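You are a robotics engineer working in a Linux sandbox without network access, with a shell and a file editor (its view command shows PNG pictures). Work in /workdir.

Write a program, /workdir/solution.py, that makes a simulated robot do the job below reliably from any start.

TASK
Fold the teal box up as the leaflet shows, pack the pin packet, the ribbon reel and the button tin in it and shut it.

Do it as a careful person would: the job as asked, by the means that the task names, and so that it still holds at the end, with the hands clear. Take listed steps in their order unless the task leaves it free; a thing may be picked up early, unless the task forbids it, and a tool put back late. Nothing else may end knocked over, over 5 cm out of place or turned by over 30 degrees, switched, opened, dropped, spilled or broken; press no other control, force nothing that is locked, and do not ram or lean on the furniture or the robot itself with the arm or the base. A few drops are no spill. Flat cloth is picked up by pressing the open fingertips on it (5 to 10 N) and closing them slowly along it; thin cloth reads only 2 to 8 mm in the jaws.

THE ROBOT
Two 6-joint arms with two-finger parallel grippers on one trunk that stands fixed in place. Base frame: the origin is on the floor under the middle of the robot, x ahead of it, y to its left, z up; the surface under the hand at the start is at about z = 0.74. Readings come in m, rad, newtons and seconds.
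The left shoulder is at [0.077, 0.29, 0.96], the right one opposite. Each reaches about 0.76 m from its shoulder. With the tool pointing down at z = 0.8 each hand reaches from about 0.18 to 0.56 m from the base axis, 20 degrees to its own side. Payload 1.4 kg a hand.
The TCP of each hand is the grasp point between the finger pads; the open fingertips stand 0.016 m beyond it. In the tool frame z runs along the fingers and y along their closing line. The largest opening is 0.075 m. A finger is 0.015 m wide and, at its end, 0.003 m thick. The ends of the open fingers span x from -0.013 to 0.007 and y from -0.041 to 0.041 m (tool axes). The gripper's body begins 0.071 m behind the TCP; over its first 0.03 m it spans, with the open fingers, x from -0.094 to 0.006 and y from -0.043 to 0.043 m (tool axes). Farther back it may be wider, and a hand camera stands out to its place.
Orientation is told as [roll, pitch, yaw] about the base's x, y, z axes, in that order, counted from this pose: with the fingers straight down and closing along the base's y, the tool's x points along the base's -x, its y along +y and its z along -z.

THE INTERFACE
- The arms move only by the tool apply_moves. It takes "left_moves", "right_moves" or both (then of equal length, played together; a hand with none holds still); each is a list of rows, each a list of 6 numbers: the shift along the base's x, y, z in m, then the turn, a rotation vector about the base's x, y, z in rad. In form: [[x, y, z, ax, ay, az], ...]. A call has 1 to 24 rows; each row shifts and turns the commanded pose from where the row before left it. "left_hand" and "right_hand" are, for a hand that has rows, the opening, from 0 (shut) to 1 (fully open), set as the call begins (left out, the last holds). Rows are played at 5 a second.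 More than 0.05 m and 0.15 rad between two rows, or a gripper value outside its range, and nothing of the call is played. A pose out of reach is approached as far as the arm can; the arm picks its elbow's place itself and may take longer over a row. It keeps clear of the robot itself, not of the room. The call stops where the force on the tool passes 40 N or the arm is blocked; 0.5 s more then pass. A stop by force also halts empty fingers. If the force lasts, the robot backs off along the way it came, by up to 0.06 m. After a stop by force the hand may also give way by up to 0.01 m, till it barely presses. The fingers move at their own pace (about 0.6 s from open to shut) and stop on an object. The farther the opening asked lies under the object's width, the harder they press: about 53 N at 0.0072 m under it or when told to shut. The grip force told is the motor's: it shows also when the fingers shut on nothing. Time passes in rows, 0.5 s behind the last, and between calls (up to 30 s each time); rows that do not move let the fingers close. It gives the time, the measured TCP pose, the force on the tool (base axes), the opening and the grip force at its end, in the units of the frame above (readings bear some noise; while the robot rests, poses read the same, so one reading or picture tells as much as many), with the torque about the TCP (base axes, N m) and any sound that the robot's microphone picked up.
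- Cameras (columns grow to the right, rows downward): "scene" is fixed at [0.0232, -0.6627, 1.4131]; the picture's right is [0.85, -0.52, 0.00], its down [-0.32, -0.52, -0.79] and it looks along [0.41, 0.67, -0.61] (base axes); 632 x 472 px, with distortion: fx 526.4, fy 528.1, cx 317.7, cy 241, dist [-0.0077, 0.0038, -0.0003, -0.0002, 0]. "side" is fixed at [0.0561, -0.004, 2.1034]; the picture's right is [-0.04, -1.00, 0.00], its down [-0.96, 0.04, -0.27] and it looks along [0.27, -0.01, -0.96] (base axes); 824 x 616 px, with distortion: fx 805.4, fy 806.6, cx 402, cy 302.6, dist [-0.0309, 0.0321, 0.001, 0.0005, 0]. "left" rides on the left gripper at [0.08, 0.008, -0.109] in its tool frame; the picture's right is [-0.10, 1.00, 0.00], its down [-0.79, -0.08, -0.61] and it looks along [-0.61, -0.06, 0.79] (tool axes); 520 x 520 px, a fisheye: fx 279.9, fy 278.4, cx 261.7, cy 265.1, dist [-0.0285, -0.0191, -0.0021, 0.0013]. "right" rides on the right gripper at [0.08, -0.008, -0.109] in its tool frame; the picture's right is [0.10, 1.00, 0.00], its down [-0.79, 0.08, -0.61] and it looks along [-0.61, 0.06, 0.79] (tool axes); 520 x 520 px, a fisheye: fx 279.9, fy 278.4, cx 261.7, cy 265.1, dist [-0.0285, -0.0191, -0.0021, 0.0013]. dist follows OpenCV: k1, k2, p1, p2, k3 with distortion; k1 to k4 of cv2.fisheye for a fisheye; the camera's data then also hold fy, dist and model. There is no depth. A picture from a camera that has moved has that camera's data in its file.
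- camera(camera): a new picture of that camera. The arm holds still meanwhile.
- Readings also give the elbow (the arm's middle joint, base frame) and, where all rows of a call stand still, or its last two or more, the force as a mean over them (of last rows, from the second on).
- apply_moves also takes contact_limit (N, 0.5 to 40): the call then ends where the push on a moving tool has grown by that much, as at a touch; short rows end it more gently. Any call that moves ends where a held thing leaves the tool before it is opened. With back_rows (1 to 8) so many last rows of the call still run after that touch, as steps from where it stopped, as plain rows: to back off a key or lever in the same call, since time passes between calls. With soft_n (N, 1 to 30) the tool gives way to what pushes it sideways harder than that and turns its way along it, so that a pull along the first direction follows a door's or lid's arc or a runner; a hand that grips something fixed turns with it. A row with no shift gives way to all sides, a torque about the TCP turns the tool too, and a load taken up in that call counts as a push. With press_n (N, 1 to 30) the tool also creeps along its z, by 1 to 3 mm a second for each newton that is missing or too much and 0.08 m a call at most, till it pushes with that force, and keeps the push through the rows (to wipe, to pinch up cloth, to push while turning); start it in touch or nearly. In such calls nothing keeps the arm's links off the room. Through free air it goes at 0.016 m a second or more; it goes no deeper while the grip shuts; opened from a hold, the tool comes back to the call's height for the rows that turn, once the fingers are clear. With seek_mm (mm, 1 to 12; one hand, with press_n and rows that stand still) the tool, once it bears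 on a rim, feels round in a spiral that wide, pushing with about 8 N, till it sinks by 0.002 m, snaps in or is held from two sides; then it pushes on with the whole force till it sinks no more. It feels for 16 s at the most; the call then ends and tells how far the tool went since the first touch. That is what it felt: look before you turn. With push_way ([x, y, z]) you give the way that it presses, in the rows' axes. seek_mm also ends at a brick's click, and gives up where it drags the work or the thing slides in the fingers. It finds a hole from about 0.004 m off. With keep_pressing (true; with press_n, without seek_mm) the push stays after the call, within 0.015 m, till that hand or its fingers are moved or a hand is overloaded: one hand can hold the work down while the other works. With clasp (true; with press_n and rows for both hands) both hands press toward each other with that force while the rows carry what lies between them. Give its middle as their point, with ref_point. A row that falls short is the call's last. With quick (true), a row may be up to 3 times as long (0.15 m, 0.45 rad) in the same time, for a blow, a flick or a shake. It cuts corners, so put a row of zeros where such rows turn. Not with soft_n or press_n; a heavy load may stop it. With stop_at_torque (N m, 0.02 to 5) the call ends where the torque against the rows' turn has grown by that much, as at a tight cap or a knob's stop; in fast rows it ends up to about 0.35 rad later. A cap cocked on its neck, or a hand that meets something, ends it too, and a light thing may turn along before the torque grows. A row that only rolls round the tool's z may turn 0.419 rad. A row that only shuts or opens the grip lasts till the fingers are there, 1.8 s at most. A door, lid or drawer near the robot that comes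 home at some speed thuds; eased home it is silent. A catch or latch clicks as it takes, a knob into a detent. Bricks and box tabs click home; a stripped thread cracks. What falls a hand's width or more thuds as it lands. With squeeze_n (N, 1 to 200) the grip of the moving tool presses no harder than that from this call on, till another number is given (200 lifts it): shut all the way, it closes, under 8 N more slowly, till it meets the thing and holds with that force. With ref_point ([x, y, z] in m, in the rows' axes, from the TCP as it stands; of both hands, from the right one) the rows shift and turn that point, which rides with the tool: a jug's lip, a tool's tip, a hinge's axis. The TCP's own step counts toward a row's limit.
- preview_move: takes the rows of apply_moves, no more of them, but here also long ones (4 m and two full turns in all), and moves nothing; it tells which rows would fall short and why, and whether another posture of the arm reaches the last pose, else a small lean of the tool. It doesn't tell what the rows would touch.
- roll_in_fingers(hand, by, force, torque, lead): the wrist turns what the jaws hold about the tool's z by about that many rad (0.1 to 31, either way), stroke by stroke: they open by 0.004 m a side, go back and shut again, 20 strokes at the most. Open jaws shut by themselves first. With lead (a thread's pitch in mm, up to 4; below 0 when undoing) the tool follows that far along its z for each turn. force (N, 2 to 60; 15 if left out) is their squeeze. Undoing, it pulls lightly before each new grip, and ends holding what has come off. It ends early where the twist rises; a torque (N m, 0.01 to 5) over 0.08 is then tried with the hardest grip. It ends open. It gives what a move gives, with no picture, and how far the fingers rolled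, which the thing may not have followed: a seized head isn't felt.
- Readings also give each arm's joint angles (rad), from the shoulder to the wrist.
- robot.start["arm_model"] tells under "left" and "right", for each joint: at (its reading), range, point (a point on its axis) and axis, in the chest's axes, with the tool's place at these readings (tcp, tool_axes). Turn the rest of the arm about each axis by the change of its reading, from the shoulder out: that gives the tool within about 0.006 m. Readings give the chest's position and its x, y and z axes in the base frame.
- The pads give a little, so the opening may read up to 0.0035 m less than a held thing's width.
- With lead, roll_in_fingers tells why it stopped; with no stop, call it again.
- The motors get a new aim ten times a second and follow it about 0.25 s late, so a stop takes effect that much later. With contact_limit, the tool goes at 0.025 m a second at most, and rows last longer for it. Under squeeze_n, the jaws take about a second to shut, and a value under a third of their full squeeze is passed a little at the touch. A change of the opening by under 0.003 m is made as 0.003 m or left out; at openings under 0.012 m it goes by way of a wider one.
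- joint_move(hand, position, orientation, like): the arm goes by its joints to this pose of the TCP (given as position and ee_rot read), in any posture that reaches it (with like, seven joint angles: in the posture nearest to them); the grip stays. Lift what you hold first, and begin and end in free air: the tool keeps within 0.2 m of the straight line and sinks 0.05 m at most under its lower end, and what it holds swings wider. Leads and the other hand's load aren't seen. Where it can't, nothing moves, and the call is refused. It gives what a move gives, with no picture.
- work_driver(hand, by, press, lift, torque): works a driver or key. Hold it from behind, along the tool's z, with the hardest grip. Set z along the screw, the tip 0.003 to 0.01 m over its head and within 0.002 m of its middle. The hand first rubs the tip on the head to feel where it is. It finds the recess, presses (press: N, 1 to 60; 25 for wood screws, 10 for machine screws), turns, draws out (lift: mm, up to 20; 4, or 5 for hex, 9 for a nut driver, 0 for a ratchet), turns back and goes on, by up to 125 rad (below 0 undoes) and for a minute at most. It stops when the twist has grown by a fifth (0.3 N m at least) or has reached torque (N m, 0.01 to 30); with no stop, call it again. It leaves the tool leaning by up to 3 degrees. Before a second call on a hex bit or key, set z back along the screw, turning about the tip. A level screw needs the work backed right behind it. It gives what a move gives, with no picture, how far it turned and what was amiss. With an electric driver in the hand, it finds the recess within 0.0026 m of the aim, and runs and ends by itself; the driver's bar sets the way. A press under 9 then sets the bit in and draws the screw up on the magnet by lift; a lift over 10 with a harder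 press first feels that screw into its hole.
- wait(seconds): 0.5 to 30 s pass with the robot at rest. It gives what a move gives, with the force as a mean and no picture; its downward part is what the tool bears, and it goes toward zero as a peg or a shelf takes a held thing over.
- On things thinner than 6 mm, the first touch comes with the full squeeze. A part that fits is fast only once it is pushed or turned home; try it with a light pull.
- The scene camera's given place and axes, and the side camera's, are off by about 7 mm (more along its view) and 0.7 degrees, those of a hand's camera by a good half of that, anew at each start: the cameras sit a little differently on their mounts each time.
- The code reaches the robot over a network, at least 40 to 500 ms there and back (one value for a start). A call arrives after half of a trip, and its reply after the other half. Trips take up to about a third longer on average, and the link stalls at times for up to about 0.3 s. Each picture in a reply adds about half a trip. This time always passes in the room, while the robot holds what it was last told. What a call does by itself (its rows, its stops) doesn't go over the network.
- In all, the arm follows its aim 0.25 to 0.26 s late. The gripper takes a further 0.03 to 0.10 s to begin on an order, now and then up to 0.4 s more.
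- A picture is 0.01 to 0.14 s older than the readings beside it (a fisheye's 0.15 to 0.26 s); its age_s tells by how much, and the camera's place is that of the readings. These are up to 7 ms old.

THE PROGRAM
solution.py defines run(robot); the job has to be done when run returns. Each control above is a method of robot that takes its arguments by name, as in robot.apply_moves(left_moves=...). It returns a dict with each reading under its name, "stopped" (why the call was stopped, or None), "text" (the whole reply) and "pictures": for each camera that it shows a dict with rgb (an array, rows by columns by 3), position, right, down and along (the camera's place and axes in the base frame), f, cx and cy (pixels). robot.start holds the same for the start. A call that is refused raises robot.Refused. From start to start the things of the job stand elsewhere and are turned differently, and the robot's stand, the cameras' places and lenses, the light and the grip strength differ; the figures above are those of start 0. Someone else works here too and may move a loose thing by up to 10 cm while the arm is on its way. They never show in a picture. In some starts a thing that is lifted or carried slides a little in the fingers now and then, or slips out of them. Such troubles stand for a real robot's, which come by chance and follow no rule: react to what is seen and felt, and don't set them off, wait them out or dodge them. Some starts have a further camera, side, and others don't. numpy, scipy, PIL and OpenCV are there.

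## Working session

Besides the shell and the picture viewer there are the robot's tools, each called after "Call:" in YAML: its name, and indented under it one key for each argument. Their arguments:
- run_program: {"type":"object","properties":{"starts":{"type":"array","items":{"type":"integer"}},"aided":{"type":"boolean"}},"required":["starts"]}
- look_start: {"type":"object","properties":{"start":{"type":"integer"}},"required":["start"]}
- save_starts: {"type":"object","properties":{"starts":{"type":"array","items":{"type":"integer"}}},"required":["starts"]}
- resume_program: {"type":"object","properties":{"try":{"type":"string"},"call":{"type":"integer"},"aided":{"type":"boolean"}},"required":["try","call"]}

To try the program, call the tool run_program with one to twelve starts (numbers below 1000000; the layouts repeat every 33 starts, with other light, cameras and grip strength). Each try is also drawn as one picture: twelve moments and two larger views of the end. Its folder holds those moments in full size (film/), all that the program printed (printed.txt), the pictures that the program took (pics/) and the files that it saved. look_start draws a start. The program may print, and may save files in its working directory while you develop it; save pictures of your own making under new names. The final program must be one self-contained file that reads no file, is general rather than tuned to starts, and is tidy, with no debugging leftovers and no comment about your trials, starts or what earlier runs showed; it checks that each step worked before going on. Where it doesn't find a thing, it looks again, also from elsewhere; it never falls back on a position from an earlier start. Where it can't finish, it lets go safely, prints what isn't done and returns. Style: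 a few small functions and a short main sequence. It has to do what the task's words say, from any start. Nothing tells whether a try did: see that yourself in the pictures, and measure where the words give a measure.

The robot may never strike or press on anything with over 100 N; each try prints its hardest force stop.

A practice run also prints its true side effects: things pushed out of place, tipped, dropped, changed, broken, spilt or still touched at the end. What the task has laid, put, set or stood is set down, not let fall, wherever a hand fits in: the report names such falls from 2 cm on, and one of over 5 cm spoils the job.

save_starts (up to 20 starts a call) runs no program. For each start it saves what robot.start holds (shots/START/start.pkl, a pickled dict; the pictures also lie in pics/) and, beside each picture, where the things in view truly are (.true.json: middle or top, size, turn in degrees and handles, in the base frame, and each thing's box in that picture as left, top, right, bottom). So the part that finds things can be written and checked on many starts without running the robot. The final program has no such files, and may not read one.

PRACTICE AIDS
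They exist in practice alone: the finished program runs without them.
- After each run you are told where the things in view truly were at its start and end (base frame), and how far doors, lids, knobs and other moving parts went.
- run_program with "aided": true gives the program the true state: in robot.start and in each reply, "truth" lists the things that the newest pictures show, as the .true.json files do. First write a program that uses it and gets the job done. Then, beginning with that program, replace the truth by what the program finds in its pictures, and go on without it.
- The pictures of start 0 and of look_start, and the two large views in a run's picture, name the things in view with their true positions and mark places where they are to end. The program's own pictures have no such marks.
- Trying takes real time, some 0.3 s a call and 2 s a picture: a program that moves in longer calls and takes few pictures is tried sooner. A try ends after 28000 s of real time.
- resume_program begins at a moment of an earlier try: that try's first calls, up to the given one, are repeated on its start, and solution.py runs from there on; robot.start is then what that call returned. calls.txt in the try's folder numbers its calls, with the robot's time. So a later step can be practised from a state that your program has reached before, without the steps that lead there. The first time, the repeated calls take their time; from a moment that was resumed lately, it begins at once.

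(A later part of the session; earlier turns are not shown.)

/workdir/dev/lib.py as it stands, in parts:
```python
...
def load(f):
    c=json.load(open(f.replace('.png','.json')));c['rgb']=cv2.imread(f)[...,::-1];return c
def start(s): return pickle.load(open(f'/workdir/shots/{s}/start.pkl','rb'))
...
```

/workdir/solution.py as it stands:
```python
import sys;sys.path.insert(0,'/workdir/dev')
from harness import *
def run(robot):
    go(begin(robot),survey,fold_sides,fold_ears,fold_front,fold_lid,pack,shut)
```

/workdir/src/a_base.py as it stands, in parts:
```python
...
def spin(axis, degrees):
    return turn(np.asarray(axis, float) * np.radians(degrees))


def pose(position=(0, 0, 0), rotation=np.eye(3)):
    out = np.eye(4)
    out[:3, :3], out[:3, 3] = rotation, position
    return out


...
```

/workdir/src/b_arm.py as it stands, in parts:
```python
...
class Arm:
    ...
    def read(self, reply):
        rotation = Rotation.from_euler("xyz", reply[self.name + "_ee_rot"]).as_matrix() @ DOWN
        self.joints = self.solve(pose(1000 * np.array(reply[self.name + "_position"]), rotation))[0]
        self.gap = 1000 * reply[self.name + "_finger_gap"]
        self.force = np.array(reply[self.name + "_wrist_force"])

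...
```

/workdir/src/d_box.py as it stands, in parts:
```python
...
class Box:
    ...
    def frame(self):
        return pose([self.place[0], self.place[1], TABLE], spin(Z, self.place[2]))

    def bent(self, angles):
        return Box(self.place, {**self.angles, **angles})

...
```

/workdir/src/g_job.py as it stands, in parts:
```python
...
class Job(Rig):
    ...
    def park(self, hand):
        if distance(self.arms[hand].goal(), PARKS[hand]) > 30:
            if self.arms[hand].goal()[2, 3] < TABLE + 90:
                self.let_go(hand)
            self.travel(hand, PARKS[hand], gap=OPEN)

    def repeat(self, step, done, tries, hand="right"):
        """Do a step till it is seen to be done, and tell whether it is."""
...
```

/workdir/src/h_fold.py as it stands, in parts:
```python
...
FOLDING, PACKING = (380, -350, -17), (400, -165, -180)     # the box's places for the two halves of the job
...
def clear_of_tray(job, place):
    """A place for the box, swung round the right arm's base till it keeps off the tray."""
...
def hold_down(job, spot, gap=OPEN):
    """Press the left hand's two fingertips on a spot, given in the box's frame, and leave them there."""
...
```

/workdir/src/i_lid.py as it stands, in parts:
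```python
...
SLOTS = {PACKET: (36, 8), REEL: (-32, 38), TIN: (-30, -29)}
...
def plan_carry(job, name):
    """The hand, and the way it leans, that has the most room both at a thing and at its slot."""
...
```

```bash
cd /workdir; cat src/h_fold.py
```

```text
# ---------------------------------------------------------------- moving and holding the box

SIDES, ROLLED = ("left side", "right side"), ("front", "rim", "inner")
FOLDING, PACKING = (380, -350, -17), (400, -165, -180)     # the box's places for the two halves of the job
TURNING = np.array([435.0, -295.0, 0])                     # where its middle is while it is turned round


def survey(job):
    """Find the box and the goods, and learn the arms' errors on the way."""
    job.lookout("left", 0)
    job.find_box("right")
    job.lookout("right", 1)
    job.look("right")
    job.park("right")
    find_goods(job)
    job.park("left")


def find_goods(job):
    arm, scores = job.arms["left"], dict.fromkeys(SIZES, 0.6)
    for index in range(len(LOOKOUTS["left"])):
        job.lookout("left", index)
        job.look("left")
        for name in SIZES:
            score, place = see_thing(name, job.picture, arm.where() @ arm.mount, np.array([470, 100, TABLE + 16]), 300)
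            if score > scores[name]:
                scores[name], job.goods[name] = score, place
        if index and len(job.goods) == len(SIZES):
            return
    raise Trouble("not all the goods are to be seen")


def clear_of_tray(job, place):
    """A place for the box, swung round the right arm's base till it keeps off the tray."""
    base, goods = job.arms["right"].base, np.array([thing[:2, 3] for thing in job.goods.values()])
    for angle in range(0, -16, -1):
        box = job.box.moved(np.r_[carry(about(base, spin(Z, angle)), np.r_[place[:2], 0])[:2], place[2] + angle])
        if np.linalg.norm(outline_points(box)[:, None, :2] - goods, axis=-1).min() > 110:
            break
    return box


def way_to(box, goal):
    """Boxes along the way to a goal; a wide turn is made where there is room for it."""
    ends = [np.r_[carry(end.frame(), MIDDLE)[:2], end.place[2]] for end in (box, goal)]
    if abs(ends[1][2] - ends[0][2]) > 30:
        spot = np.array([TURNING[0], min(TURNING[1], ends[1][1])])
        ends[1:1] = [np.r_[spot, ends[0][2] + share * (ends[1][2] - ends[0][2])] for share in (0.15, 0.8)]
    marks = [mark for a, b in zip(ends, ends[1:])
             for mark in np.linspace(a, b, 2 + int(np.abs((b - a) / [20, 20, 7]).max()))[1:]]
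    return [box] + [centred(box, mark, mark[2]) for mark in marks]


def wall_grip(box, name, along, flip):
    if name == "front":
        return box.frame() @ hand_at(np.array([along, -73.2, 22]), -Z, Y * flip)
    wall = box.bent({name: np.clip(box.angles[name], 80, 96)}).panels()[name]
    return wall @ hand_at(np.array([along, 22, 0]), -Y, Z * flip)


def drag(job, goal):
    """Take the box by a wall and bring it as far toward a goal as that grip allows."""
    def reachable(*grip):
        tools = []
        for box in way_to(job.box, goal):
            tool = wall_grip(box, *grip)
            if job.room("right", [tool, raised(tool, 50)]) < 0.04:
                break
            tools.append(tool)
        return tools

    walls = [name for name in ("front", *SIDES) if job.box.angles[name] > 38]
    grip = max(((name, along, flip) for along in (0, -25, 25) for name in walls for flip in (1, -1)),
               key=lambda grip: len(reachable(*grip)))
    if len(reachable(*grip)) < 2:
        raise Trouble("the box is out of reach")
    job.hover("right", raised(wall_grip(job.box, *grip), 50), gap=OPEN)
    tools, boxes = reachable(*grip) or [wall_grip(job.box, *grip)], way_to(job.box, goal)
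    job.move("right", tools[0], gap=45, speed=12)
    if not 1 < job.grip("right", 0) < 14:
        raise Trouble("the wall is not between the fingers")
    job.move("right", *[raised(tool, 3) for tool in tools], tools[-1], speed=25, rest=1)
    job.box = boxes[len(tools) - 1]
    job.grip("right", 45)
    job.move("right", raised(tools[-1], 55), gap=OPEN, rest=1, free=True)


def bring(job, place):
    goal = clear_of_tray(job, place)
    if distance(job.box.frame(), goal.frame()) > 22:
        job.park("left")
    if not job.repeat(lambda: drag(job, goal), lambda: distance(job.box.frame(), goal.frame()) < 22, 6):
        raise Trouble("the box could not be brought into reach")


def hold_down(job, spot, gap=OPEN):
    """Press the left hand's two fingertips on a spot, given in the box's frame, and leave them there."""
    arm, corner = job.arms["left"], np.array([6, 0, 16.0])
    goods = np.array([np.r_[thing[:3, 3] - 25 * Z, 45] for thing in job.goods.values()])

    def tool(lean, twist):
        point = carry(job.box.frame(), spot)
        return leaning(point, arm.base - point, lean, corner, twist)

    def step():
        square = (heading(job.box.frame()[:3, 1]) - heading(arm.base - carry(job.box.frame(), spot)) + 90) % 180 - 90
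        options = [(lean, np.clip(square, -most, most)) for lean in (45, 41, 37) for most in (50, 40, 30, 20, 10, 0)]
        option = job.choose("left", [option for option in options if arm.room([tool(*option)], goods) > 0] or options,
                            lambda *option: [tool(*option), raised(tool(*option), 65)])
        job.hover("left", raised(tool(*option), 65), gap=OPEN)
        job.move("left", tool(*option), pushing(tool(*option), -11.5 * Z, corner), gap=gap, speed=12, rest=1)
        if abs(carry(arm.where(), corner)[2] - TABLE - spot[2]) > 9:
            raise Trouble("the left hand has met something")
        job.seen_from = "left"

    if not job.repeat(step, lambda: arm.load[2] < -10 and job.seen_from == "left", 4, "left"):
        raise Trouble("the box could not be held down")


# ---------------------------------------------------------------- creasing

ROLL = 31.0


class Clamp:
    """The right hand astride a crease: one finger pins the card inside it, the other one lifts the panel."""

    def __init__(self, box, name, along, flip):
        self.line, self.flip = box.hinge(name) @ pose(along * X), flip
        self.width, self.angle = free_edge(box, name)
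        self.edge = self.width * cos(self.angle)
        self.inside = min(46 if name == "rim" else 50, 68 - self.edge)
        top = carry(inverse(self.line) @ box.panels()["inner"], (0, 42, 0))[1]
        self.overhang = max(0, top - self.edge + 4) * (name == "front")

    def at(self, gap, roll, height=0.0, down=0.0, outer=0.0, inward=0.0):
        """Roll lifts the outer finger. The hand presses down and inward (N); the outer fingertip takes outer of it."""
        rotation = spin(X, roll) @ np.c_[np.cross(Y * self.flip, -Z), Y * self.flip, -Z]
        pin = TIP - self.flip * (gap + 2.7) / 2 * Y
        tool = self.line @ pose(np.array([0, -self.inside - 1.35, height + CARD / 2]) - rotation @ pin, rotation)
        return pushing(tool, -down * Z - inward * self.line[:3, 1], pin, -self.line[:3, 0] * outer * gap * cos(roll))

    def route(self):
        return [self.at(OPEN, -2, 60), self.at(OPEN, -2), self.at(50, ROLL)]

    def follow(self, arm):
        """Go on from where the pin finger has got to."""
        pin = carry(inverse(self.line) @ arm.where(), TIP - self.flip * (arm.gap + 2.7) / 2 * Y)
        shift = pin[1] + self.inside + 1.35
        self.line = self.line @ pose(shift * Y)
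        return shift


def free_edge(box, name):
    """How far from its crease, and at what angle, the edge lies by which a panel is lifted."""
    panel, point = {"rim": ("inner", (0, 39.9, 0)), "front": ("inner", (0, 0, -CARD / 2))}.get(
        name, (name, (0, OUTLINES[name][:, 1].max(), 0)))
    _, out, up = carry(inverse(box.hinge(name)) @ box.panels()[panel], point)
    return np.hypot(out, up), heading((out, up))


def lifting_way(width, inside, angle, limit):
    """Rows of (panel's angle, roll, gap) in which the outer pad keeps its hold on the rising edge."""
    above_tip, way = max(0, width * sin(angle) - 1), []
    for now in np.arange(angle, limit):
        edge = np.array([inside + width * cos(now) + 1.35 * sin(now), width * sin(now) - 1.35 * cos(now) - 1.35])
        roll = heading(edge) - np.degrees(np.arcsin(min(1, above_tip / np.linalg.norm(edge))))
        if roll > ROLL or now > 86 + roll:
            break
        row = np.array([now, roll, np.sqrt(max(edge @ edge - above_tip ** 2, 1))])
        if len(way) > 1 and np.abs((row - way[-2])[1:] / [4, 2.2]).max() < 1:
            way.pop()
        way.append(row)
    return way


def clamp_options(name):
    if name in ("rim", "front"):
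        return [(-16 * flip, flip) for flip in (1, -1)]
    middle = {"left wing": 10, "right wing": -10}.get(name, 0)
    return [(middle + shift, flip) for shift in ((0, -20, 20, -40, 40) if name in SIDES else (0, -15, 15))
            for flip in (1, -1)]


def level(job, clamp):
    """Stand both fingertips down and take from the readings what the arm's error is there."""
    arm, line = job.arms["right"], clamp.line
    for _ in range(3):
        job.move("right", clamp.at(OPEN, -2, down=16, outer=8), speed=12, rest=1)
        tool = inverse(line) @ arm.where()
        tip, skew = carry(tool, TIP), -2.06 - np.degrees(np.arcsin(tool[2, 1] * clamp.flip))
        if abs(skew) > 8 or abs(tip[2]) > 9:
            raise Trouble("the fingertips have not come down as they should")
        arm.error = arm.solve(line @ pose(-tip[2] * Z) @ about(tip, spin(X, skew)) @ tool)[0] - arm.joints
        if abs(skew) < 1.5 and abs(tip[2]) < 3:
            return


def catch_edge(job, clamp):
    """Close the fingers till the outer one has come to rest against the edge of a low panel."""
    arm = job.arms["right"]
    job.move("right", clamp.at(OPEN, -2, down=19, outer=2.5, inward=2), speed=12)
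    clamp.follow(arm)
    for attempt in range(5):
        gap = arm.gap
        job.move("right", clamp.at(gap - 3, -2, down=27 if attempt else 19, outer=2.5, inward=6 if attempt else 3),
                 gap=30, squeeze_n=17 if attempt else 11, speed=14)
        if abs(clamp.follow(arm) + arm.gap - gap) < 2 and attempt:
            break
    if arm.gap < clamp.edge + 8:
        raise Trouble("the outer finger has missed the edge")


def lift_edge(job, clamp, peak):
    """Roll the hand so that the panel rises, and tell the last row of the way."""
    arm = job.arms["right"]
    if clamp.angle < 25:
        level(job, clamp)
        catch_edge(job, clamp)
    else:
        job.move("right", clamp.at(OPEN, -2, down=21, outer=2.5, inward=2), speed=12)
        job.move("right", clamp.at(60, -2, down=24, inward=4), gap=clamp.inside + 4, squeeze_n=14, speed=6, rest=3)
        clamp.follow(arm)
    if clamp.angle < 25 or arm.gap > 58:
        way = lifting_way(clamp.width, arm.gap - clamp.edge, clamp.angle, peak)
        floor = way[-1][2] - 3
    else:
        way = [(90 + roll, roll, arm.gap) for roll in np.linspace(0, ROLL if peak > 90 else 5, 8)]
        floor = clamp.inside * cos(way[-1][1]) - 1
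    job.play("right", [clamp.at(gap, roll, down=27, outer=-6 * cos(now) * min(1, (now - clamp.angle) / 25), inward=5)
                       for now, roll, gap in way], floor, rest=1, squeeze_n=17)
    return way[-1]


def press_over(job, clamp, peak, hold):
    """With the outer fingertip, press a panel that is past upright further over, and keep it there a while."""
    lever = clamp.inside * sin(ROLL) + 1
    tips = [np.array([clamp.inside + lever * cos(now) + 1.35 * sin(now), lever * sin(now) - 1.35 * cos(now) - 1.35])
            for now in np.linspace(90 + ROLL, peak, 4)]
    job.move("right", *[clamp.at(np.linalg.norm(tip), heading(tip), down=26, outer=outer, inward=7)
                        for tip, outer in zip(tips, (3, 7, 9, 9))],
             gap=np.linalg.norm(tips[-1]), squeeze_n=14, speed=8, rest=2)
    job.wait(hold)
    clamp.follow(job.arms["right"])
    job.move("right", clamp.at(job.arms["right"].gap, ROLL, down=14), speed=25)


def stroke(job, name, peak, hold):
    """Bend a panel on as far as one grip of the clamp takes it."""
    arm = job.arms["right"]
    option = job.choose("right", clamp_options(name), lambda *option: Clamp(job.box, name, *option).route())
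    job.hover("right", Clamp(job.box, name, *option).route()[0][0], gap=OPEN)
    clamp = Clamp(job.box, name, *option)
    job.unsure = ROLLED if name in ROLLED else [name]
    aside = pose(clamp.overhang * clamp.line[:3, 1])
    job.move("right", aside @ clamp.at(OPEN, -2, 55)[0], aside @ clamp.at(OPEN, -2, 12)[0], clamp.at(OPEN, -2, 12),
             speed=20, gap=OPEN, rest=1, free=True)
    job.settle("right", 3.5)
    job.move("right", clamp.at(OPEN, -2, -1), speed=7)
    reached, roll, _ = lift_edge(job, clamp, peak)
    if peak > 90 + ROLL and clamp.angle > 25 and clamp.inside > 41 and arm.gap < clamp.inside + 8:
        press_over(job, clamp, peak, hold)
        reached = peak
    rest = max(clamp.angle, 0.66 * reached - 12)
    job.box = job.box.bent({"rim": 0.45 * rest, "inner": 0.55 * rest} if name == "rim" else {name: rest})
    clamp.follow(arm)
    job.move("right", clamp.at(0.7 * arm.gap + 0.3 * OPEN, 0.9 * roll, down=12), clamp.at(OPEN, 0.6 * roll, down=10),
             clamp.at(OPEN, 5, down=6), clamp.at(OPEN, 5), gap=OPEN, squeeze_n=200, speed=25)
    job.move("right", clamp.at(OPEN, -2, 60), speed=20, rest=1, free=True)


def crease_up(job, name, enough, peak=154, hold=12):
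    """Crease a panel, stroke by stroke, till it stands by itself at enough degrees."""
    job.repeat(lambda: stroke(job, name, peak, hold), lambda: job.box.angles[name] >= enough, 7)
    if job.box.angles[name] < enough - 10:
        raise Trouble(f"the {name} does not stay folded")


def fold_sides(job):
    """Raise one side where the blank lies, take the blank by it to the right hand, and raise the other."""
    def ease(name):
        return max(job.room("right", Clamp(job.box, name, *option).route()) for option in clamp_options(name))

    first, second = sorted(SIDES, key=ease, reverse=True)
    crease_up(job, first, 50)
    bring(job, FOLDING)
    hold_down(job, (10, 276, 3))
    crease_up(job, second, 81)
    crease_up(job, first, 81)


# ---------------------------------------------------------------- ears and front wall

def ear_grip(box, name, angle, flip, lean, twist=0.0):
    """The hand that pinches an ear from above, leaning toward its root, and twists it inward with twist (N mm)."""
    ear = box.bent({PANELS[name][0]: 89, name: angle}).panels()[name]
    down = -np.sign(ear[2, 0]) * X
    tool = ear @ hand_at(3 * down + 42 * Y, cos(lean) * down + sin(lean) * Y, Z * flip)
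    return pushing(tool, np.zeros(3), torque=twist * ear[:3, 0])


def bend_ear(job, name):
    def arc(first, last, grip, twist=0.0):
        return [ear_grip(job.box, name, angle, *grip, twist) for angle in np.linspace(first, last, 9)]

    start = max(job.box.angles[name], 14)
    top, *grip = job.choose("right", [(top, flip, lean) for top in (155, 150, 145, 135) for lean in (0, -12, 12)
                                      for flip in (1, -1)], lambda top, *grip: arc(start, top, grip))
    job.hover("right", raised(ear_grip(job.box, name, start, *grip)[0], 55), gap=OPEN)
    tool, job.unsure = ear_grip(job.box, name, start, *grip)[0], [name]
    job.move("right", raised(tool, 40), tool, speed=12)
    if not 1 < job.grip("right", 0) < 5:
        raise Trouble("the ear is not between the fingers")
    job.move("right", *arc(start, top, grip, 230), speed=25, rest=1)
    job.wait(12 if "front" in name else 5)
    job.move("right", *arc(top, 0.59 * top, grip, 20), speed=25)
    job.box = job.box.bent({name: 0.58 * top})
    job.grip("right", 25)
    job.move("right", raised(job.arms["right"].goal(), 35))
    job.move("right", raised(job.arms["right"].goal(), 22), gap=OPEN, rest=1, free=True)


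def fold_ears(job):
    for name, enough in (("right back ear", 76), ("left back ear", 76), ("right front ear", 84), ("left front ear", 84)):
        if not job.repeat(lambda: bend_ear(job, name), lambda: job.box.angles[name] >= enough, 3):
            if job.box.angles[name] < enough - 10:
                raise Trouble(f"the {name} does not stay folded")


def astride(box, flip, y, z, lean, gap, inward=0.0, down=0.0, twist=0.0):
    """A hand astride the front wall, with its inner fingertip at y, z of the box and leaning out to the front."""
    rotation, frame = spin(X, lean), box.frame()
    tool = frame @ hand_at(np.array([0, y, z]), rotation @ -Z, rotation @ Y * flip, TIP + flip * gap / 2 * Y)
    return pushing(tool, inward * frame[:3, 1] - down * Z, TIP - flip * gap / 2 * Y, -twist * frame[:3, 0])


def rolling_way(box, flip):
    _, y, z = carry(inverse(box.frame()) @ box.panels()["inner"], [0, 28, -CARD / 2])
    return [astride(box, flip, *row) for row in [
        (y - 9, z + 3, 26, 46), (-88, 55, 26, 46, 2, 1), (-64, 43, 17, 46, 3, 4, 120), (-54, 38, 12, 34, 4, 4, 120),
        (-46, 33, 7, 34, 5, 5, 170), (-43, 27, 3, 34, 5, 6, 200), (-53, 23, 2, 24, 3, 7, 150), (-67, 22, 0, 11, 2, 6)]]


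def roll_front(job):
    """Roll the inner wall over the ears with one finger, then pinch both walls and wipe down till the tabs click."""
    flip, = job.choose("right", [(1,), (-1,)], lambda flip: rolling_way(job.box, flip))
    job.hover("right", raised(rolling_way(job.box, flip)[0][0], 40), gap=OPEN, over=80)
    way = rolling_way(job.box, flip)
    job.unsure = ROLLED
    job.move("right", way[0], gap=46, speed=12)
    job.move("right", *way[1:3], speed=10)
    job.move("right", *way[3:6], gap=34, speed=10)
    job.move("right", way[6], gap=24, speed=8)
    job.move("right", way[7], gap=0, squeeze_n=12, speed=4, rest=3)
    job.move("right", astride(job.box, flip, -67, 9, 0, 11, 2, 26), speed=8, rest=1)
    job.box = job.box.bent({"front": 90, "rim": 86, "inner": 94})
    job.move("right", astride(job.box, flip, -58, 12, 0, 30), gap=30, squeeze_n=200, speed=25)
    job.move("right", astride(job.box, flip, -36, 14, 0, OPEN), gap=OPEN)
    job.move("right", astride(job.box, flip, -36, 90, 0, OPEN), rest=1, free=True)


def fold_front(job):
    """Crease the three folds of the front wall, each as far as rolling it needs, and roll it in."""
    def curl():
        return job.box.angles["rim"] + job.box.angles["inner"]

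    def step():
        if curl() < 70:
            stroke(job, "rim", 170, 3)
        elif job.box.angles["front"] < 25:
            stroke(job, "front", 88, 0)
        else:
            roll_front(job)

    if not job.repeat(step, lambda: curl() > 160, 9):
        raise Trouble("the front wall's tabs do not catch")
```

```bash
cd /workdir; cat src/i_lid.py; cat dev/harness.py dev/dry2.py dev/ls.sh dev/lg.sh dev/lib.py
```

```text
# ---------------------------------------------------------------- back wall and lid

WINGS, RAISED = ("left wing", "right wing"), ("back", "lid", "flap")


def wing_grip(box, back, push=0.0):
    """The hand that pinches the left wing, with the back wall at an angle."""
    frames, axes = box.bent({"back": back, "lid": 0, "left wing": 90}).panels(), box.frame()[:3, :3]
    _, along, normal = frames["lid"][:3, :3].T
    tool = hand_at(carry(frames["left wing"], 14 * Y) + 8.5 * along, axes @ spin(X, 0.4 * back - 8) @ -Z, -axes[:, 0])
    return pushing(tool, push * (normal - along))


def lift_by_wing(job):
    """Lift the lid off the table by a wing, till the back wall keeps it high enough for a finger to get under it."""
    start = job.box.angles["back"]
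    job.hover("right", raised(wing_grip(job.box, start)[0], 65), gap=OPEN)
    job.unsure = ["back", "lid", "left wing"]
    job.move("right", wing_grip(job.box, start), gap=45, speed=12)
    if not 1 < job.grip("right", 0, 12, rest=4) < 6:
        raise Trouble("the wing is not between the fingers")
    job.move("right", *[wing_grip(job.box, back, 3) for back in np.linspace(start, 57, 7)[1:]])
    job.wait(5)
    job.move("right", *[wing_grip(job.box, back) for back in (55, 45, 36, 28)], speed=20)
    job.box = job.box.bent({"back": 23})
    job.grip("right", 35)
    job.move("right", drawn_back(job.arms["right"].goal(), 60))
    job.move("right", raised(job.arms["right"].goal(), 20), gap=OPEN, rest=1, free=True)


def corner(box, back, lid, roll, gap=OPEN, reach=100.0, off=0.0, tilt=21.0, push=0.0, along=0.0):
    """The hand astride the lid's end: the rear fingertip is on the lid, and roll swings the other round the flap.

    It pushes (N) against the lid's face, and along the lid toward its crease.
    """
    frame = box.bent({"back": back, "lid": lid}).panels()["lid"]
    rotation, rear = spin(X, roll) @ spin(Y, -tilt), TIP - gap / 2 * Y
    tool = frame @ hand_at(np.array([0, reach, -CARD / 2 - off]), rotation @ Z, rotation @ Y, rear)
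    return pushing(tool, push * frame[:3, 2] - along * frame[:3, 1], rear)


def raising_way(box):
    """From beyond the lid's end, round it and on till the back wall stands upright."""
    back, lid = box.angles["back"], box.angles["lid"]
    roll = np.clip(128 - back - lid, 32, 104)
    entry = corner(box, back, lid, roll, reach=112, off=18, tilt=24)[0]
    marks = [mark for mark in [(45, 4, 85, OPEN, 108), (65, 5, 68, OPEN, 104), (90, 6, 42, OPEN, 102)] if mark[2] < roll - 6]
    return ([drawn_back(entry, 55), entry] + [corner(box, *mark, push=1.5) for mark in marks]
            + [corner(box, 91, max(14, lid), 30, push=2, along=1.5)])


def raise_lid(job):
    """Get astride the lid's end and bring the back wall up against the ears."""
    job.hover("right", raised(raising_way(job.box)[0], 45), gap=OPEN, over=130)
    way, job.unsure = raising_way(job.box), RAISED
    job.move("right", way[0], rest=1, free=True)
    job.move("right", *way[1:], speed=12, rest=1)


def set_back_wall(job):
    raise_lid(job)
    job.wait(6)
    job.box = job.box.bent({"back": 48, "lid": 2})
    job.move("right", *raising_way(job.box)[-2::-1], speed=20, rest=1)


def fold_lid(job):
    bring(job, PACKING)
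    hold_down(job, (0, -10, 3))
    for name in WINGS:
        crease_up(job, name, 87, peak=164, hold=8)
    crease_up(job, "flap", 55, peak=120)
    for step, enough in ((lift_by_wing, 17), (set_back_wall, 36)):
        if not job.repeat(lambda: step(job), lambda: job.box.angles["back"] > enough, 3):
            raise Trouble("the back wall does not come up")


def tuck_in(job):
    """Pinch the flap in against the lid, bring both down, and let the flap slide home behind the front wall."""
    raise_lid(job)
    lid = max(14, job.box.angles["lid"])
    job.box = job.box.bent({"back": 91, "lid": lid})
    job.look("right")
    job.unsure = RAISED
    for roll, gap, push, along in ((30, 56, 2, 2), (32, 48, 2, 6), (36, 41, 3, 9), (36, 36, 4.5, 9)):
        job.move("right", corner(job.box, 91, lid, roll, max(gap, 39), push=push, along=along), gap=gap, speed=10)
    job.move("right", corner(job.box, 91, lid, 36, 39, push=4.5, along=4))
    job.box = job.box.bent({"flap": 128})
    job.look("right")
    job.unsure = RAISED
    job.park("left")
    shares = [(angle, (82 - angle) / 68) for angle in (28, 42, 54, 65, 74, 82) if angle > lid]
    job.move("right", *[corner(job.box, 90, angle, 36, 39, tilt=21 * share, push=4.5, along=4 * share)
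                        for angle, share in shares], speed=14, rest=1)
    for angle, roll, gap, push in ((82, 30, 47, 5), (84, 14, 57, 6), (87, 0, 60, 7)):
        job.move("right", corner(job.box, 90, angle, roll, gap, tilt=0, push=push), gap=gap)
    home = [corner(job.box, 90, 90, -6, 60, tilt=0, push=push) for push in (8, 18, 0)]
    job.move("right", *home[:2], speed=8, rest=3)
    job.box = job.box.bent({"back": 88, "lid": 92, "flap": 87})
    job.move("right", home[2], raised(home[2][0], 130), gap=OPEN, speed=20, rest=1)


def shut(job):
    def step():
        job.park("right")
        hold_down(job, (3, -22, CARD + TALL))
        tuck_in(job)

    if not job.repeat(step, lambda: job.box.angles["back"] + job.box.angles["lid"] > 172, 1):
        raise Trouble("the lid does not stay shut")
    job.park("right")


# ---------------------------------------------------------------- packing

SLOTS = {PACKET: (36, 8), REEL: (-32, 38), TIN: (-30, -29)}
PAD = np.array([-2, 0, 8.0])      # the point of the tool that goes to the middle of a thing


def in_box(job, point):
    x, y, _ = carry(inverse(job.box.frame()), point)
    return abs(x) < 80 and abs(y) < 72


def is_packed(job, name):
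    """Whether a thing lies in the box, clear of where the wings and the flap come down."""
    x, y, _ = (local := inverse(job.box.frame()) @ job.goods[name])[:3, 3]
    half = np.abs(local[:2, :2]) @ SIZES[name] / 2 if name == PACKET else np.array(SIZES[name]) / 2
    return abs(x) + half[0] < 71 and -64 < y - half[1] and y + half[1] < 76


def spot_thing(job, hand, name, reach):
    """Find a thing anew in the last picture, near where it was."""
    arm, middle = job.arms[hand], job.goods[name][:3, 3].copy()
    for _ in range(2):
        inside = in_box(job, middle)
        middle[2] = TABLE + TALL / 2 + (CARD if inside else TRAY)
        score, place = see_thing(name, job.picture, arm.where() @ arm.mount, middle, reach)
        middle, reach = place[:3, 3].copy(), 16
        if inside == in_box(job, middle):
            break
    if score > 0.5:
        job.goods[name] = place
    return score > 0.5


def search_thing(job, name):
    """Look for a thing from high up, with one hand after the other."""
    for hand, index in [(hand, index) for hand in HANDS for index in (1, 0, 3, 2)]:
        job.park(HANDS[hand == "left"])
        job.lookout(hand, index)
        job.look(hand)
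        if spot_thing(job, hand, name, 330):
            return
    raise Trouble(f"the {name} is not to be seen")


def carrying_grips(job, name, lean, take, put):
    """The hand's poses round a thing and in its slot; it leans toward the headings take and put."""
    slot = carry(job.box.frame(), np.r_[SLOTS[name], CARD + TALL / 2])
    if name == PACKET:
        take += (heading(job.goods[name][:3, 0]) - take + 90) % 180 - 90
    return [leaning(point + 2 * Z, spin(Z, toward) @ X, lean, PAD)
            for point, toward in ((job.goods[name][:3, 3], take), (slot, put + job.box.place[2]))]


def plan_carry(job, name):
    """The hand, and the way it leans, that has the most room both at a thing and at its slot."""
    others = [np.r_[place[:3, 3], 12] for other, place in job.goods.items() if other != name]
    obstacles = np.r_[others, np.pad(outline_points(job.box), ((0, 0), (0, 1)))]

    def merit(hand, lean, take, put):
        arm, grips = job.arms[hand], carrying_grips(job, name, lean, take, put)
        room = arm.room(grips + [raised(grip, 70) for grip in grips], np.array([[0, 0, 0, 0]]))
        if room > 0:
            clear = min(min(clearance(balls, obstacles), (balls[:, 2] - balls[:, 3]).min() - TABLE + 6)
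                        for balls in (arm.balls(arm.solve(grip)[0]) for grip in grips))
            room = min(room, (clear + 4) / 60)
        return min(room, 0.16) - 0.001 * lean - 0.0006 * abs(abs(put) - 90)

    plans = []
    for hand, arm in job.arms.items():
        home = heading(arm.base - job.goods[name][:3, 3])
        takes = [home + 180 * k for k in (0, 1)] if name == PACKET else home + np.array([0, -25, 25, -50, 50, -80, 80])
        if name != PACKET and in_box(job, job.goods[name][:3, 3]):
            takes = job.box.place[2] + np.array([-90, 90])
        puts = (-90, 90) if name == PACKET else (-90, -70, -110, 90)
        plans += [(hand, lean, take, put) for lean in range(0, 50, 7) for take in takes for put in puts]
    plan = max(plans, key=lambda plan: merit(*plan))
    if merit(*plan) < -0.09:
        raise Trouble(f"the {name} is out of reach")
    return plan


def pick_up(job, name):
    """Take a thing where it is seen from just above, and tell the plan that it is carried by."""
    hand, *way = plan_carry(job, name)
    arm, width, before = job.arms[hand], SIZES[name][1], job.goods[name]
    job.park(HANDS[hand == "left"])
    arm.error = job.bias.reshape(2, 6)[HANDS.index(hand)].copy()
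    job.travel(hand, raised(carrying_grips(job, name, *way)[0], 85), over=100, gap=OPEN)
    job.shoot(hand)
    if not spot_thing(job, hand, name, 130):
        search_thing(job, name)
    if np.linalg.norm((job.goods[name] - before)[:2, 3]) > 25:
        raise Trouble(f"the {name} has moved")
    grip = carrying_grips(job, name, *way)[0]
    job.move(hand, raised(grip, 50), raised(grip, 26), gap=width + (14 if in_box(job, grip[:3, 3]) else 22), rest=1, free=True)
    job.settle(hand)
    job.move(hand, grip, speed=8, rest=1)
    if (arm.where() - grip)[2, 3] > 10 or not width - 5 < job.grip(hand, 0, 20, rest=4) < width + 4:
        job.move(hand, raised(grip, 60), gap=width + 14, squeeze_n=200)
        raise Trouble(f"the {name} is not between the fingers")
    return hand, way


def put_in(job, name):
    """Carry a thing low over the wall, set it down in its slot and see where it lies."""
    hand, way = pick_up(job, name)
    arm, width = job.arms[hand], SIZES[name][1]
    try:
        job.move(hand, raised(arm.goal(), 54), speed=12)
        job.travel(hand, raised(carrying_grips(job, name, *way)[1], 57))
        job.look(hand)
        slot = carrying_grips(job, name, *way)[1]
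        job.move(hand, raised(slot, 55), rest=1, free=True)
        job.move(hand, raised(slot, 8), slot, pushing(raised(slot, -2), -3 * Z), speed=8, rest=1)
    finally:
        job.goods[name] = pose(carry(arm.where(), PAD), spin(Z, heading(arm.where()[:3, 1]) + 90))
        job.grip(hand, width + 7)
        job.move(hand, raised(arm.where(), 6), raised(arm.where(), 75), speed=15)
        job.move(hand, raised(arm.goal(), 50), gap=OPEN, rest=1, free=True)
        job.look(hand)
        if not spot_thing(job, hand, name, 150):
            search_thing(job, name)


def pack(job):
    job.let_go("left")
    for name in list(SLOTS) * 2:
        for _ in range(5):
            if not is_packed(job, name):
                try:
                    put_in(job, name)
                except Trouble as trouble:
                    job.note(trouble)
        if not is_packed(job, name):
            raise Trouble(f"the {name} could not be packed")
from lib import *
import lib,time,traceback
T0=[0]
def log(*a):
    with open('log.txt','a') as f: print(*a,file=f)
def tr(job):
    pl,a,_=truth(job.reply);return f'{pl[:3] if pl is not None else "-"} {fmt(a)}'
class Spy2(Spy):
    def __getattr__(s,k):
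        f=getattr(s.r,k)
        def g(**a):
            out=f(**a);s.n+=1;s.last=out
            for l in out['text'].split('\n'):
                if k!='camera' and not re.match(r'(t|left_[\w ]+|right_[\w ]+|chest \w+|truth|taken): ',l) and 'joints allow' not in l:
                    key=re.sub(r'[-\d.]+','',l)
                    if key not in s.seen or 'heard' in l or 'short' in l: log(f'[{s.n}]',l[:200])
                    s.seen.add(key)
            return out
        return g
_look,_play=Job.look,Rig.play
def look_(job,hand,*a,**k):
    before=(job.box,list(job.unsure),job.bias.copy(),job.doubt.copy());ok=_look(job,hand,*a,**k);arm=job.arms[hand];pl,an,_=truth(job.robot.last)
    d='-' if pl is None else (job.box.place-pl[:3]+180)%360-180
    bad=' '.join(f'{SH[n]}{job.box.angles[n]:.0f}/{an[n]:.0f}' for n in an if abs(an[n]-job.box.angles[n])>3.5)
    log(f'L{job.robot.n} t{job.reply["t"]:.0f} {hand[0]} s{job.score:.2f} {job.box.place.round()} d{d} {fmt(job.box.angles)}',('| '+bad) if bad else '')
    pickle.dump((hand,before,arm.joints,arm.mount,arm.error,job.box,pl,an),open(f'look{job.robot.n}.pkl','wb'))
    return ok
def play_(job,hand,path,*a,**k):
    try: _play(job,hand,path,*a,**k)
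    finally:
        arm=job.arms[hand];B=inverse(job.box.frame());fr=sys._getframe(1)
        while fr.f_code.co_name in('move','grip','play_'): fr=fr.f_back
        if fr.f_code.co_name not in('travel','settle'): log(f'  m{job.robot.n} {fr.f_code.co_name} {hand[0]} tip{carry(B@arm.where(),TIP).round()} off{(carry(B@arm.where(),TIP)-carry(B@arm.goal(),TIP)).round()} g{arm.gap:.0f} f{(B[:3,:3]@arm.force).round()} {tr(job)}')
import sys
Job.look=look_;Rig.play=play_;Job.note=lambda job,t:log('  TROUBLE',t)
def stage(job,tag):
    pickle.dump(({a:b for a,b in job.__dict__.items() if a not in('robot','reply','picture')},job.robot.n),open(f'{tag}.pkl','wb'));log(f'mark {tag}: call {job.robot.n} t{job.reply["t"]:.0f}')
def begin(robot,run=None,tag=None,s='*'):
    job=Job(Spy2(robot))
    if run:
        d,job.robot.n=pickle.load(open(sorted(glob.glob(f'/workdir/runs/{run:03d}_start{s}/{tag}.pkl'))[0],'rb'));job.__dict__.update(d);job.seen_from=None;job.unsure=d.get('unsure',())
    lib.RIGS.append(job);return job
def go(job,*steps):
    try:
        for f in steps: f(job);stage(job,f.__name__)
    except Exception as e:
        log('FAILED',traceback.format_exc() if not isinstance(e,Trouble) else e);print('FAILED',repr(e))
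    print(f't{job.reply["t"]:.0f}',fmt(job.box.angles))
"dry run with a robot that just follows and a box that obeys: python3 dev/dry2.py starts..."
import sys,os,runpy;sys.path.insert(0,'/workdir/dev')
from harness import *
import harness
TR=pickle.load(open('/workdir/dev/trays.pkl','rb'))
class Fake:
    Refused=RuntimeError
    def __init__(s,n): s.start=start(n);s.t=0;s.n=n;s.g={h:75 for h in HANDS}
    def reply(s):
        out={'t':s.t,'stopped':None,'text':'','truth':[]}
        for h,a in lib.RIGS[-1].arms.items():
            T=a.forward(a.aim);out[h+'_position']=T[:3,3]/1000;out[h+'_ee_rot']=Rotation.from_matrix(T[:3,:3]@DOWN).as_euler('xyz')
            out[h+'_finger_gap']=s.g[h]/1000;out[h+'_wrist_force']=np.zeros(3)
        return out
    def apply_moves(s,**k):
        for h in HANDS:
            if h+'_hand' in k: s.g[h]=66 if k[h+'_hand']==0.4 and k.get('squeeze_n',200)<20 else max(75*k[h+'_hand'],HELD[0])
        s.t+=0.2*len(k.get('left_moves') or k['right_moves'])+1;return s.reply()
    def wait(s,seconds): s.t+=seconds;return s.reply()
HELD=[2.5]
def flook(job,hand,*a,**k):
    if not hasattr(job,'f'): job.f=1;job.box=Box(POSE[S]);job.box.place[2]=(job.box.place[2]+290)%360-290;job.goods={n:pose(TR[S][n][0],spin(Z,TR[S][n][1])) for n in SIZES}
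    job.unsure=();job.seen_from=hand;job.reply['t']+=1;return True
Job.look=flook;Job.shoot=lambda j,h:None;lib.spot_thing=lambda *a:True
_pu=lib.plan_carry
def pc(job,name):
    p=_pu(job,name);HELD[0]=SIZES[name][1];OUT.append(f'{p[0][0]}{p[1]}/{p[3]}');return p
lib.plan_carry=pc
_sh=lib.hold_down
def hd(*a): HELD[0]=2.5;_sh(*a)
lib.hold_down=hd
lib.find_goods=lambda job:None
row=Arm.row;low={}
def spyrow(a,T,load):
    q=a.solve(T)[0];o=[b for b in lib.RIGS[-1].arms.values() if b is not a][0];B=a.balls(q)
    new=[a.room([T],np.array([[0,0,0,1.]])),clearance(B,o.balls(o.aim)),(B[:10,2]-B[:10,3]).min()-TABLE];low['v']=np.minimum(low.get('v',999),new)
    if os.environ.get('V') and (new[1]<32 or new[0]<0.03 or new[2]<10): log('LOW',a.name,np.array(new)*[100,1,1],(100*q).round())
    return row(a,T,load)
Arm.row=spyrow
def st(job,tag): v=low.pop('v',[0,0,0]);OUT.append(f'{tag[-5:]}:{v[0]:.2f}/{v[1]:.0f}/{v[2]:.0f}')
harness.stage=st;os.chdir('/tmp');Job.note=lambda job,t:OUT.append(f'<{t}>')
for S in map(int,sys.argv[1:]):
    OUT=[];HELD[0]=2.5;open('log.txt','w');low.clear();print(S,end=' ');runpy.run_path('/workdir/solution.py')['run'](Fake(S));print('   ',*OUT[1:16])
#!/bin/bash
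# ls.sh RUN START [from look no.]: one-line story of a run
grep -a '^L\|TROUB\|^mark\|FAILED\|heard' /workdir/runs/$1_start$2/log.txt | python3 -c "
import sys,re
last={};out=[];frm=int(sys.argv[1])
for l in sys.stdin:
    m=re.match(r'L(\d+) t\d+ (.) s([\d.]+) \[(.*?)\] d(\[.*?\]|-)([^|]*)(\|.*)?',l)
    if m:
        a=dict(re.findall(r'([A-Za-z]+)(-?\d+)',m[6]));ch=' '.join(k+v for k,v in a.items() if abs(int(v)-int(last.get(k,0)))>2);last=a;n=int(m[1])
        pl=[float(v) for v in m[4].split()];mv='' if 'pl0' in dir() and max(abs(x-y) for x,y in zip(pl,pl0))<14 else '@%d,%d,%d'%tuple(pl)
        if mv: pl0=pl
        if n>=frm: out.append(f\"{n}{m[2] if m[2]=='l' else ''}{' s'+m[3] if float(m[3])<.75 else ''}{mv} {ch} {(m[7] or '').strip()}\".strip())
    elif 'n' not in dir() or n>=frm: out.append('<'+l.strip().replace('TROUBLE ','').replace('a move was cut short: ','')[:(400 if 'FAILED' in l else 46)]+'>')
print('; '.join(out))
" ${3:-0}
#!/bin/bash
# lg.sh RUN START [grep pattern]
cut -c1-${W:-190} /workdir/runs/$1_start$2/log.txt | grep -a "${3:-.}" | sed 's/\. /  /g; s/\.\]/]/g; s/\[ */[/g; s/  */ /g; s/ \]/]/g'
import glob,os
exec(compile(''.join(open(f).read() for f in sorted(glob.glob('/workdir/src/[a-x]_*.py'))),'lib','exec'))
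import json,pickle
np.set_printoptions(precision=1,suppress=True,linewidth=220)
POSE={s:np.array([1000*p[0],1000*p[1],np.degrees(p[2])]) for s,p in pickle.load(open('/workdir/dev/pose.pkl','rb')).items()}
def load(f):
    c=json.load(open(f.replace('.png','.json')));c['rgb']=cv2.imread(f)[...,::-1];return c
def start(s): return pickle.load(open(f'/workdir/shots/{s}/start.pkl','rb'))
def overlay(box,view,camera,k=2):
    im=cv2.resize(view.rgb[...,::-1],None,fx=k,fy=k,interpolation=cv2.INTER_CUBIC)
    _,_,px,n=box_edges(box,view,camera);cl=teal_ends(view,px,n,1.5)[1]
    for p,c in zip(px,cl): cv2.circle(im,tuple(int(round((v+.5)*k-.5)) for v in p),1,(0,0,255) if c else (0,255,255),-1)
    return im
NAMES={'inner wall':'inner','wall top':'rim','front wall':'front','back wall':'back','left lid wing':'left wing','right lid wing':'right wing','lid flap':'flap'}
def truth(reply):
    T=reply.get('truth') or []
    T=T['things'] if isinstance(T,dict) else T
    a={};pl=None;oth={}
    for t in T:
        n=t['name']
        if n=='teal box': pl=np.array([1000*t['centre'][0],1000*t['centre'][1],t['yaw'],1000*t['centre'][2],t['tilt']])
        elif 'now' in t: n=n[9:];a[NAMES.get(n,n)]=t['now'];oth[NAMES.get(n,n)]=t
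        else: oth[n]=t
    return pl,a,oth
SH={'front':'F','rim':'Rim','inner':'In','back':'B','lid':'Lid','flap':'Fl','left side':'LS','right side':'RS','left front ear':'LF','right front ear':'RF','left back ear':'LB','right back ear':'RB','left wing':'LW','right wing':'RW'}
def fmt(a): return ' '.join(f'{SH[n]}{a[n]:.0f}' for n in HINGES if n in a and abs(a[n])>1.5)
def tell(rig,tag,h=None,F=None):
    pl,a,_=truth(rig.reply);s=f'{tag}: t{rig.reply["t"]:.0f} {pl} {fmt(a)}'
    if h:
        arm=rig.arms[h];F=np.eye(4) if F is None else F
        s+=f' | tip {carry(inverse(F)@arm.where(),[0,0,16])} f {F[:3,:3].T@arm.force} gap {arm.gap:.1f}'
    print(s)
def hand(F,point,z,y,at=(0,0,16)):
    z=unit(z);y=unit(np.asarray(y,float)-z*(z@y));R=np.c_[np.cross(y,z),y,z]
    return F@pose(np.asarray(point,float)-R@at,R)
def calib(rig,h,box,hinges={}):
    arm=rig.arms[h];v=View(rig.picture(h));q=arm.joints+arm.error
    b,x,n,d=fit_box(box,v,lambda x:arm.forward(q+x)@arm.mount,[0.04]*6 if not arm.error.any() else [0.008]*6,[0.01]*3,hinges)
    w=arm.where();arm.error=arm.error+x;print('calib',h,n,1000*arm.error,carry(arm.where(),[0,0,16])-carry(w,[0,0,16]))
    return b
def save(rig,name='state.pkl',**k):
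    pickle.dump((rig.arms,k),open(name,'wb'))
def tbox(rig,box,guess={},place=None):
    pl,a,_=truth(rig.reply);return Box(pl[:3] if pl is not None else box.place if place is None else place,{**box.angles,**guess,**a})
RIGS=[]
def look(rig,h): rig.picture(h)
def best(arm,f):
    "flip with the easier wrist"
    c=[]
    for sg in (1,-1):
        q,m=arm.solve(f(sg),np.r_[arm.joints[:3],0,0,0] if 0 else arm.joints);c.append((m>1,abs(q[5]),sg))
    return min(c)[2]
def pinch(P,p,psi,sg):
    a=np.array([np.sin(np.radians(psi)),np.cos(np.radians(psi)),0])
    return hand(P,[p[0],p[1],0],-a,Z*sg)
import re
class Spy:
    "numbers the calls, prints odd replies"
    def __init__(s,robot,n=0): s.r=robot;s.n=n;s.start=robot.start;s.Refused=robot.Refused;s.seen=set()
    def __getattr__(s,k):
        f=getattr(s.r,k)
        def g(**a):
            out=f(**a);s.n+=1;s.last=out
            for l in out['text'].split('\n'):
                if not re.match(r'(t|left_[\w ]+|right_[\w ]+|chest \w+|truth|taken): ',l) and k!='camera':
                    key=re.sub(r'[-\d.]+','',l)
                    if 'joints allow' in l: continue
                    if key not in s.seen or 'short' in l or 'measured' in l: print(f'[{s.n}]',l[:330])
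                    s.seen.add(key)
            return out
        return g
def mark(rig,tag,**k):
    n=rig.robot.n;d={a:b for a,b in rig.__dict__.items() if a not in('robot','reply')}
    pickle.dump((d,k,n),open(f'{tag}.pkl','wb'));print(f'mark {tag}: call {n}')
def again(robot,run,tag):
    d,k,n=pickle.load(open(sorted(glob.glob(f'/workdir/runs/{run:03d}_*/{tag}.pkl'))[0],'rb'))
    rig=Rig.__new__(Rig);rig.__dict__.update(d);rig.robot=Spy(robot,n);RIGS.append(rig);return rig,k

def zof(rig,n):
    t=truth(rig.reply)[2].get(n);return None if t is None else round(1000*t['centre'][2]-741.5,1)
```

```bash
cd /workdir/dev; V=1 python3 dry2.py 26; grep -a -B1 -A1 'LOW' /tmp/log.txt | cut -c1-110 | awk '/LOW/{c++; if(c%3==1)print; next} {print}' | tail -60
```

```text
26 t871 F90 Rim86 In94 B88 Lid92 Fl87 LS90 LF90 LB90 LW96 RS90 RF90 RB90 RW96
    sides:0.26/151/17 _ears:0.19/41/87 front:0.26/212/43 d_lid:0.15/-9/17 l28/-90 r14/-90 r14/90 pack:0.15/26/17 shut:0.15/50/37
  m206 drag r tip[-82.  -0.  78.] off[-0. -0. -0.] g75 f[0. 0. 0.] - 
LOW left [ 66.   17.8 146.5] [-74.  54. 168.  33.   0.  -4.]
LOW left [67.3 12.  82.4] [-93.  77. 156.   2.  -0.  -0.]
LOW left [67.3 12.2 49.9] [-93.  84. 159.  -7.  -0.   0.]
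LOW left [59.8 26.8 17.4] [-93.  91. 160. -15.  -0.   0.]
LOW left [59.8 26.8 17.4] [-93.  91. 160. -15.   0.  -0.]
  m208 step l tip[-3. -7.  7.] off[ 0. -0. -0.] g75 f[0. 0. 0.] - 
--
  m330 put_in r tip[-32.  38. 129.] off[-0.  0.  0.] g75 f[0. 0. 0.] - 
LOW right [ 18.9  28.7 151.6] [109.  86. 115.  89.   0.  -0.]
  m334 pick_up r tip[ 113. -296.   36.] off[-0. -0.  0.] g71 f[0. 0. 0.] - 
```

```bash
cd /workdir/dev; python3 - <<'E'
import re
p='/workdir/src/h_fold.py';s=open(p).read()
s=s.replace('''        job.seen_from = "left"

    if not job.repeat(step, lambda: arm.load''','''        job.seen_from = "left"

    job.park("right")
    if not job.repeat(step, lambda: arm.load''')
open(p,'w').write(s)
p='/workdir/src/i_lid.py';s=open(p).read()
s=s.replace('''        job.park("right")
        hold_down(job, (3, -22''','''        hold_down(job, (3, -22''')
open(p,'w').write(s)
E
cat > t7.py <<'E'
from lib import *
import lib
TR=pickle.load(open('/workdir/dev/trays.pkl','rb'))
class R: pass
print(TR[25])
for S in range(33):
    r=R();r.start=start(S);job=Job(r);job.goods={n:pose(TR[S][n][0],spin(Z,TR[S][n][1])) for n in SIZES}
    job.box=clear_of_tray(job,PACKING).bent({"front":90,"rim":86,"inner":94,"back":45,**{n:90 for n in HINGES if 'side' in n or 'ear' in n or 'wing' in n},'flap':60})
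    out=[]
    for n in SLOTS:
        try: p=plan_carry(job,n);out.append(f'{p[0][0]}{p[1]}/{p[3]}')
        except Trouble: out.append('XXXXX')
        out.append('(%d,%d)'%tuple(job.goods[n][:2,3])+(' y%d'%TR[S][n][1] if n==PACKET else ''))
        job.goods[n]=job.box.frame()@pose(np.r_[SLOTS[n],12],spin(Z,90))
    print(S,job.box.place.round(),*out)
E
time python3 t7.py
```

```text
{'pin packet': (array([715., -60., 756.]), -169.0), 'ribbon reel': (array([699.,  14., 756.]), 8.0), 'button tin': (array([697.,  90., 756.]), -180.0)}
0 [ 416. -214. -188.] r28/90 (333,212) y30 r21/90 (371,147) r14/90 (397,75)
1 [ 400. -165. -180.] l28/-90 (398,299) y-19 r35/90 (375,227) r21/90 (339,160)
2 [ 421. -239. -192.] r21/90 (487,37) y-118 r14/-90 (420,71) r14/90 (359,117)
3 [ 400. -165. -180.] l28/-90 (479,231) y-91 l42/-90 (404,232) l28/-90 (329,246)
4 [ 400. -165. -180.] l28/-90 (526,308) y-7 l42/-90 (519,233) l28/-90 (497,160)
5 [ 400. -165. -180.] l28/-90 (603,94) y-177 l42/-90 (598,170) l28/-90 (608,245)
6 [ 400. -165. -180.] l28/-90 (464,191) y-118 l42/-90 (397,226) l28/-90 (337,273)
7 [ 400. -165. -180.] l28/-90 (490,178) y88 l42/-90 (565,177) l35/-90 (640,161)
8 [ 400. -165. -180.] l28/-90 (428,155) y138 l42/-90 (477,212) l28/-90 (538,259)
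9 [ 423. -258. -195.] r35/90 (522,22) y-91 r7/90 (447,23) r0/-90 (372,38)
10 [ 400. -165. -180.] l28/-90 (637,275) y-4 l42/-90 (633,200) l28/-90 (615,125)
11 [ 400. -165. -180.] l28/-90 (525,120) y-88 r28/90 (449,117) r21/90 (374,127)
12 [ 400. -165. -180.] r14/90 (322,143) y108 r28/90 (393,167) l28/-90 (469,178)
13 [ 412. -201. -186.] r14/90 (287,175) y57 r14/-90 (351,135) r14/90 (407,84)
14 [ 400. -165. -180.] l28/-90 (500,211) y-47 r35/90 (446,159) r14/90 (382,117)
15 [ 423. -258. -195.] r0/-90 (250,-8) y87 r0/90 (326,-11) r0/-90 (400,-28)
16 [ 423. -258. -195.] r0/-90 (340,-2) y171 r0/90 (351,73) r21/90 (376,145)
17 [ 400. -165. -180.] l28/-90 (442,184) y54 l42/-90 (503,141) l28/-90 (557,86)
18 [ 400. -165. -180.] l28/-90 (424,120) y171 r35/90 (434,194) l28/-90 (459,267)
19 [ 400. -165. -180.] l28/-90 (487,228) y-93 r42/90 (412,232) l35/-90 (337,249)
20 [ 400. -165. -180.] r21/90 (363,130) y111 r28/90 (433,158) l28/-90 (508,172)
21 [ 423. -258. -195.] r14/90 (484,-10) y175 r28/90 (490,65) r42/-70 (510,139)
22 [ 400. -165. -180.] l28/-90 (551,129) y146 l42/-90 (592,192) l28/-90 (644,247)
23 [ 400. -165. -180.] l28/-90 (408,245) y-76 r35/90 (336,226) r42/-70 (259,219)
24 [ 400. -165. -180.] l28/-90 (479,328) y10 l42/-90 (494,254) l28/-90 (495,178)
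25 [ 400. -165. -180.] XXXXX (715,-60) y-169 XXXXX (699,14) l49/-110 (697,90)
26 [ 400. -165. -180.] l28/-90 (438,128) y-87 r14/-90 (363,122) r14/90 (287,131)
27 [ 400. -165. -180.] l28/-90 (505,200) y40 l42/-90 (554,143) l28/-90 (593,77)
28 [ 405. -177. -182.] l28/-90 (474,100) y128 r42/90 (533,148) l35/-90 (600,184)
29 [ 400. -165. -180.] r14/90 (353,131) y101 r28/90 (427,147) l28/-90 (503,149)
30 [ 400. -165. -180.] l42/-90 (608,198) y-127 l42/-90 (547,243) l28/-90 (495,298)
31 [ 400. -165. -180.] l28/-90 (421,139) y124 l42/-90 (483,182) l28/-90 (552,214)
32 [ 402. -171. -181.] l28/-90 (399,262) y13 r35/90 (417,189) r21/90 (421,112)
real	1m36.980s
user	1m36.327s
sys	0m0.686s
```

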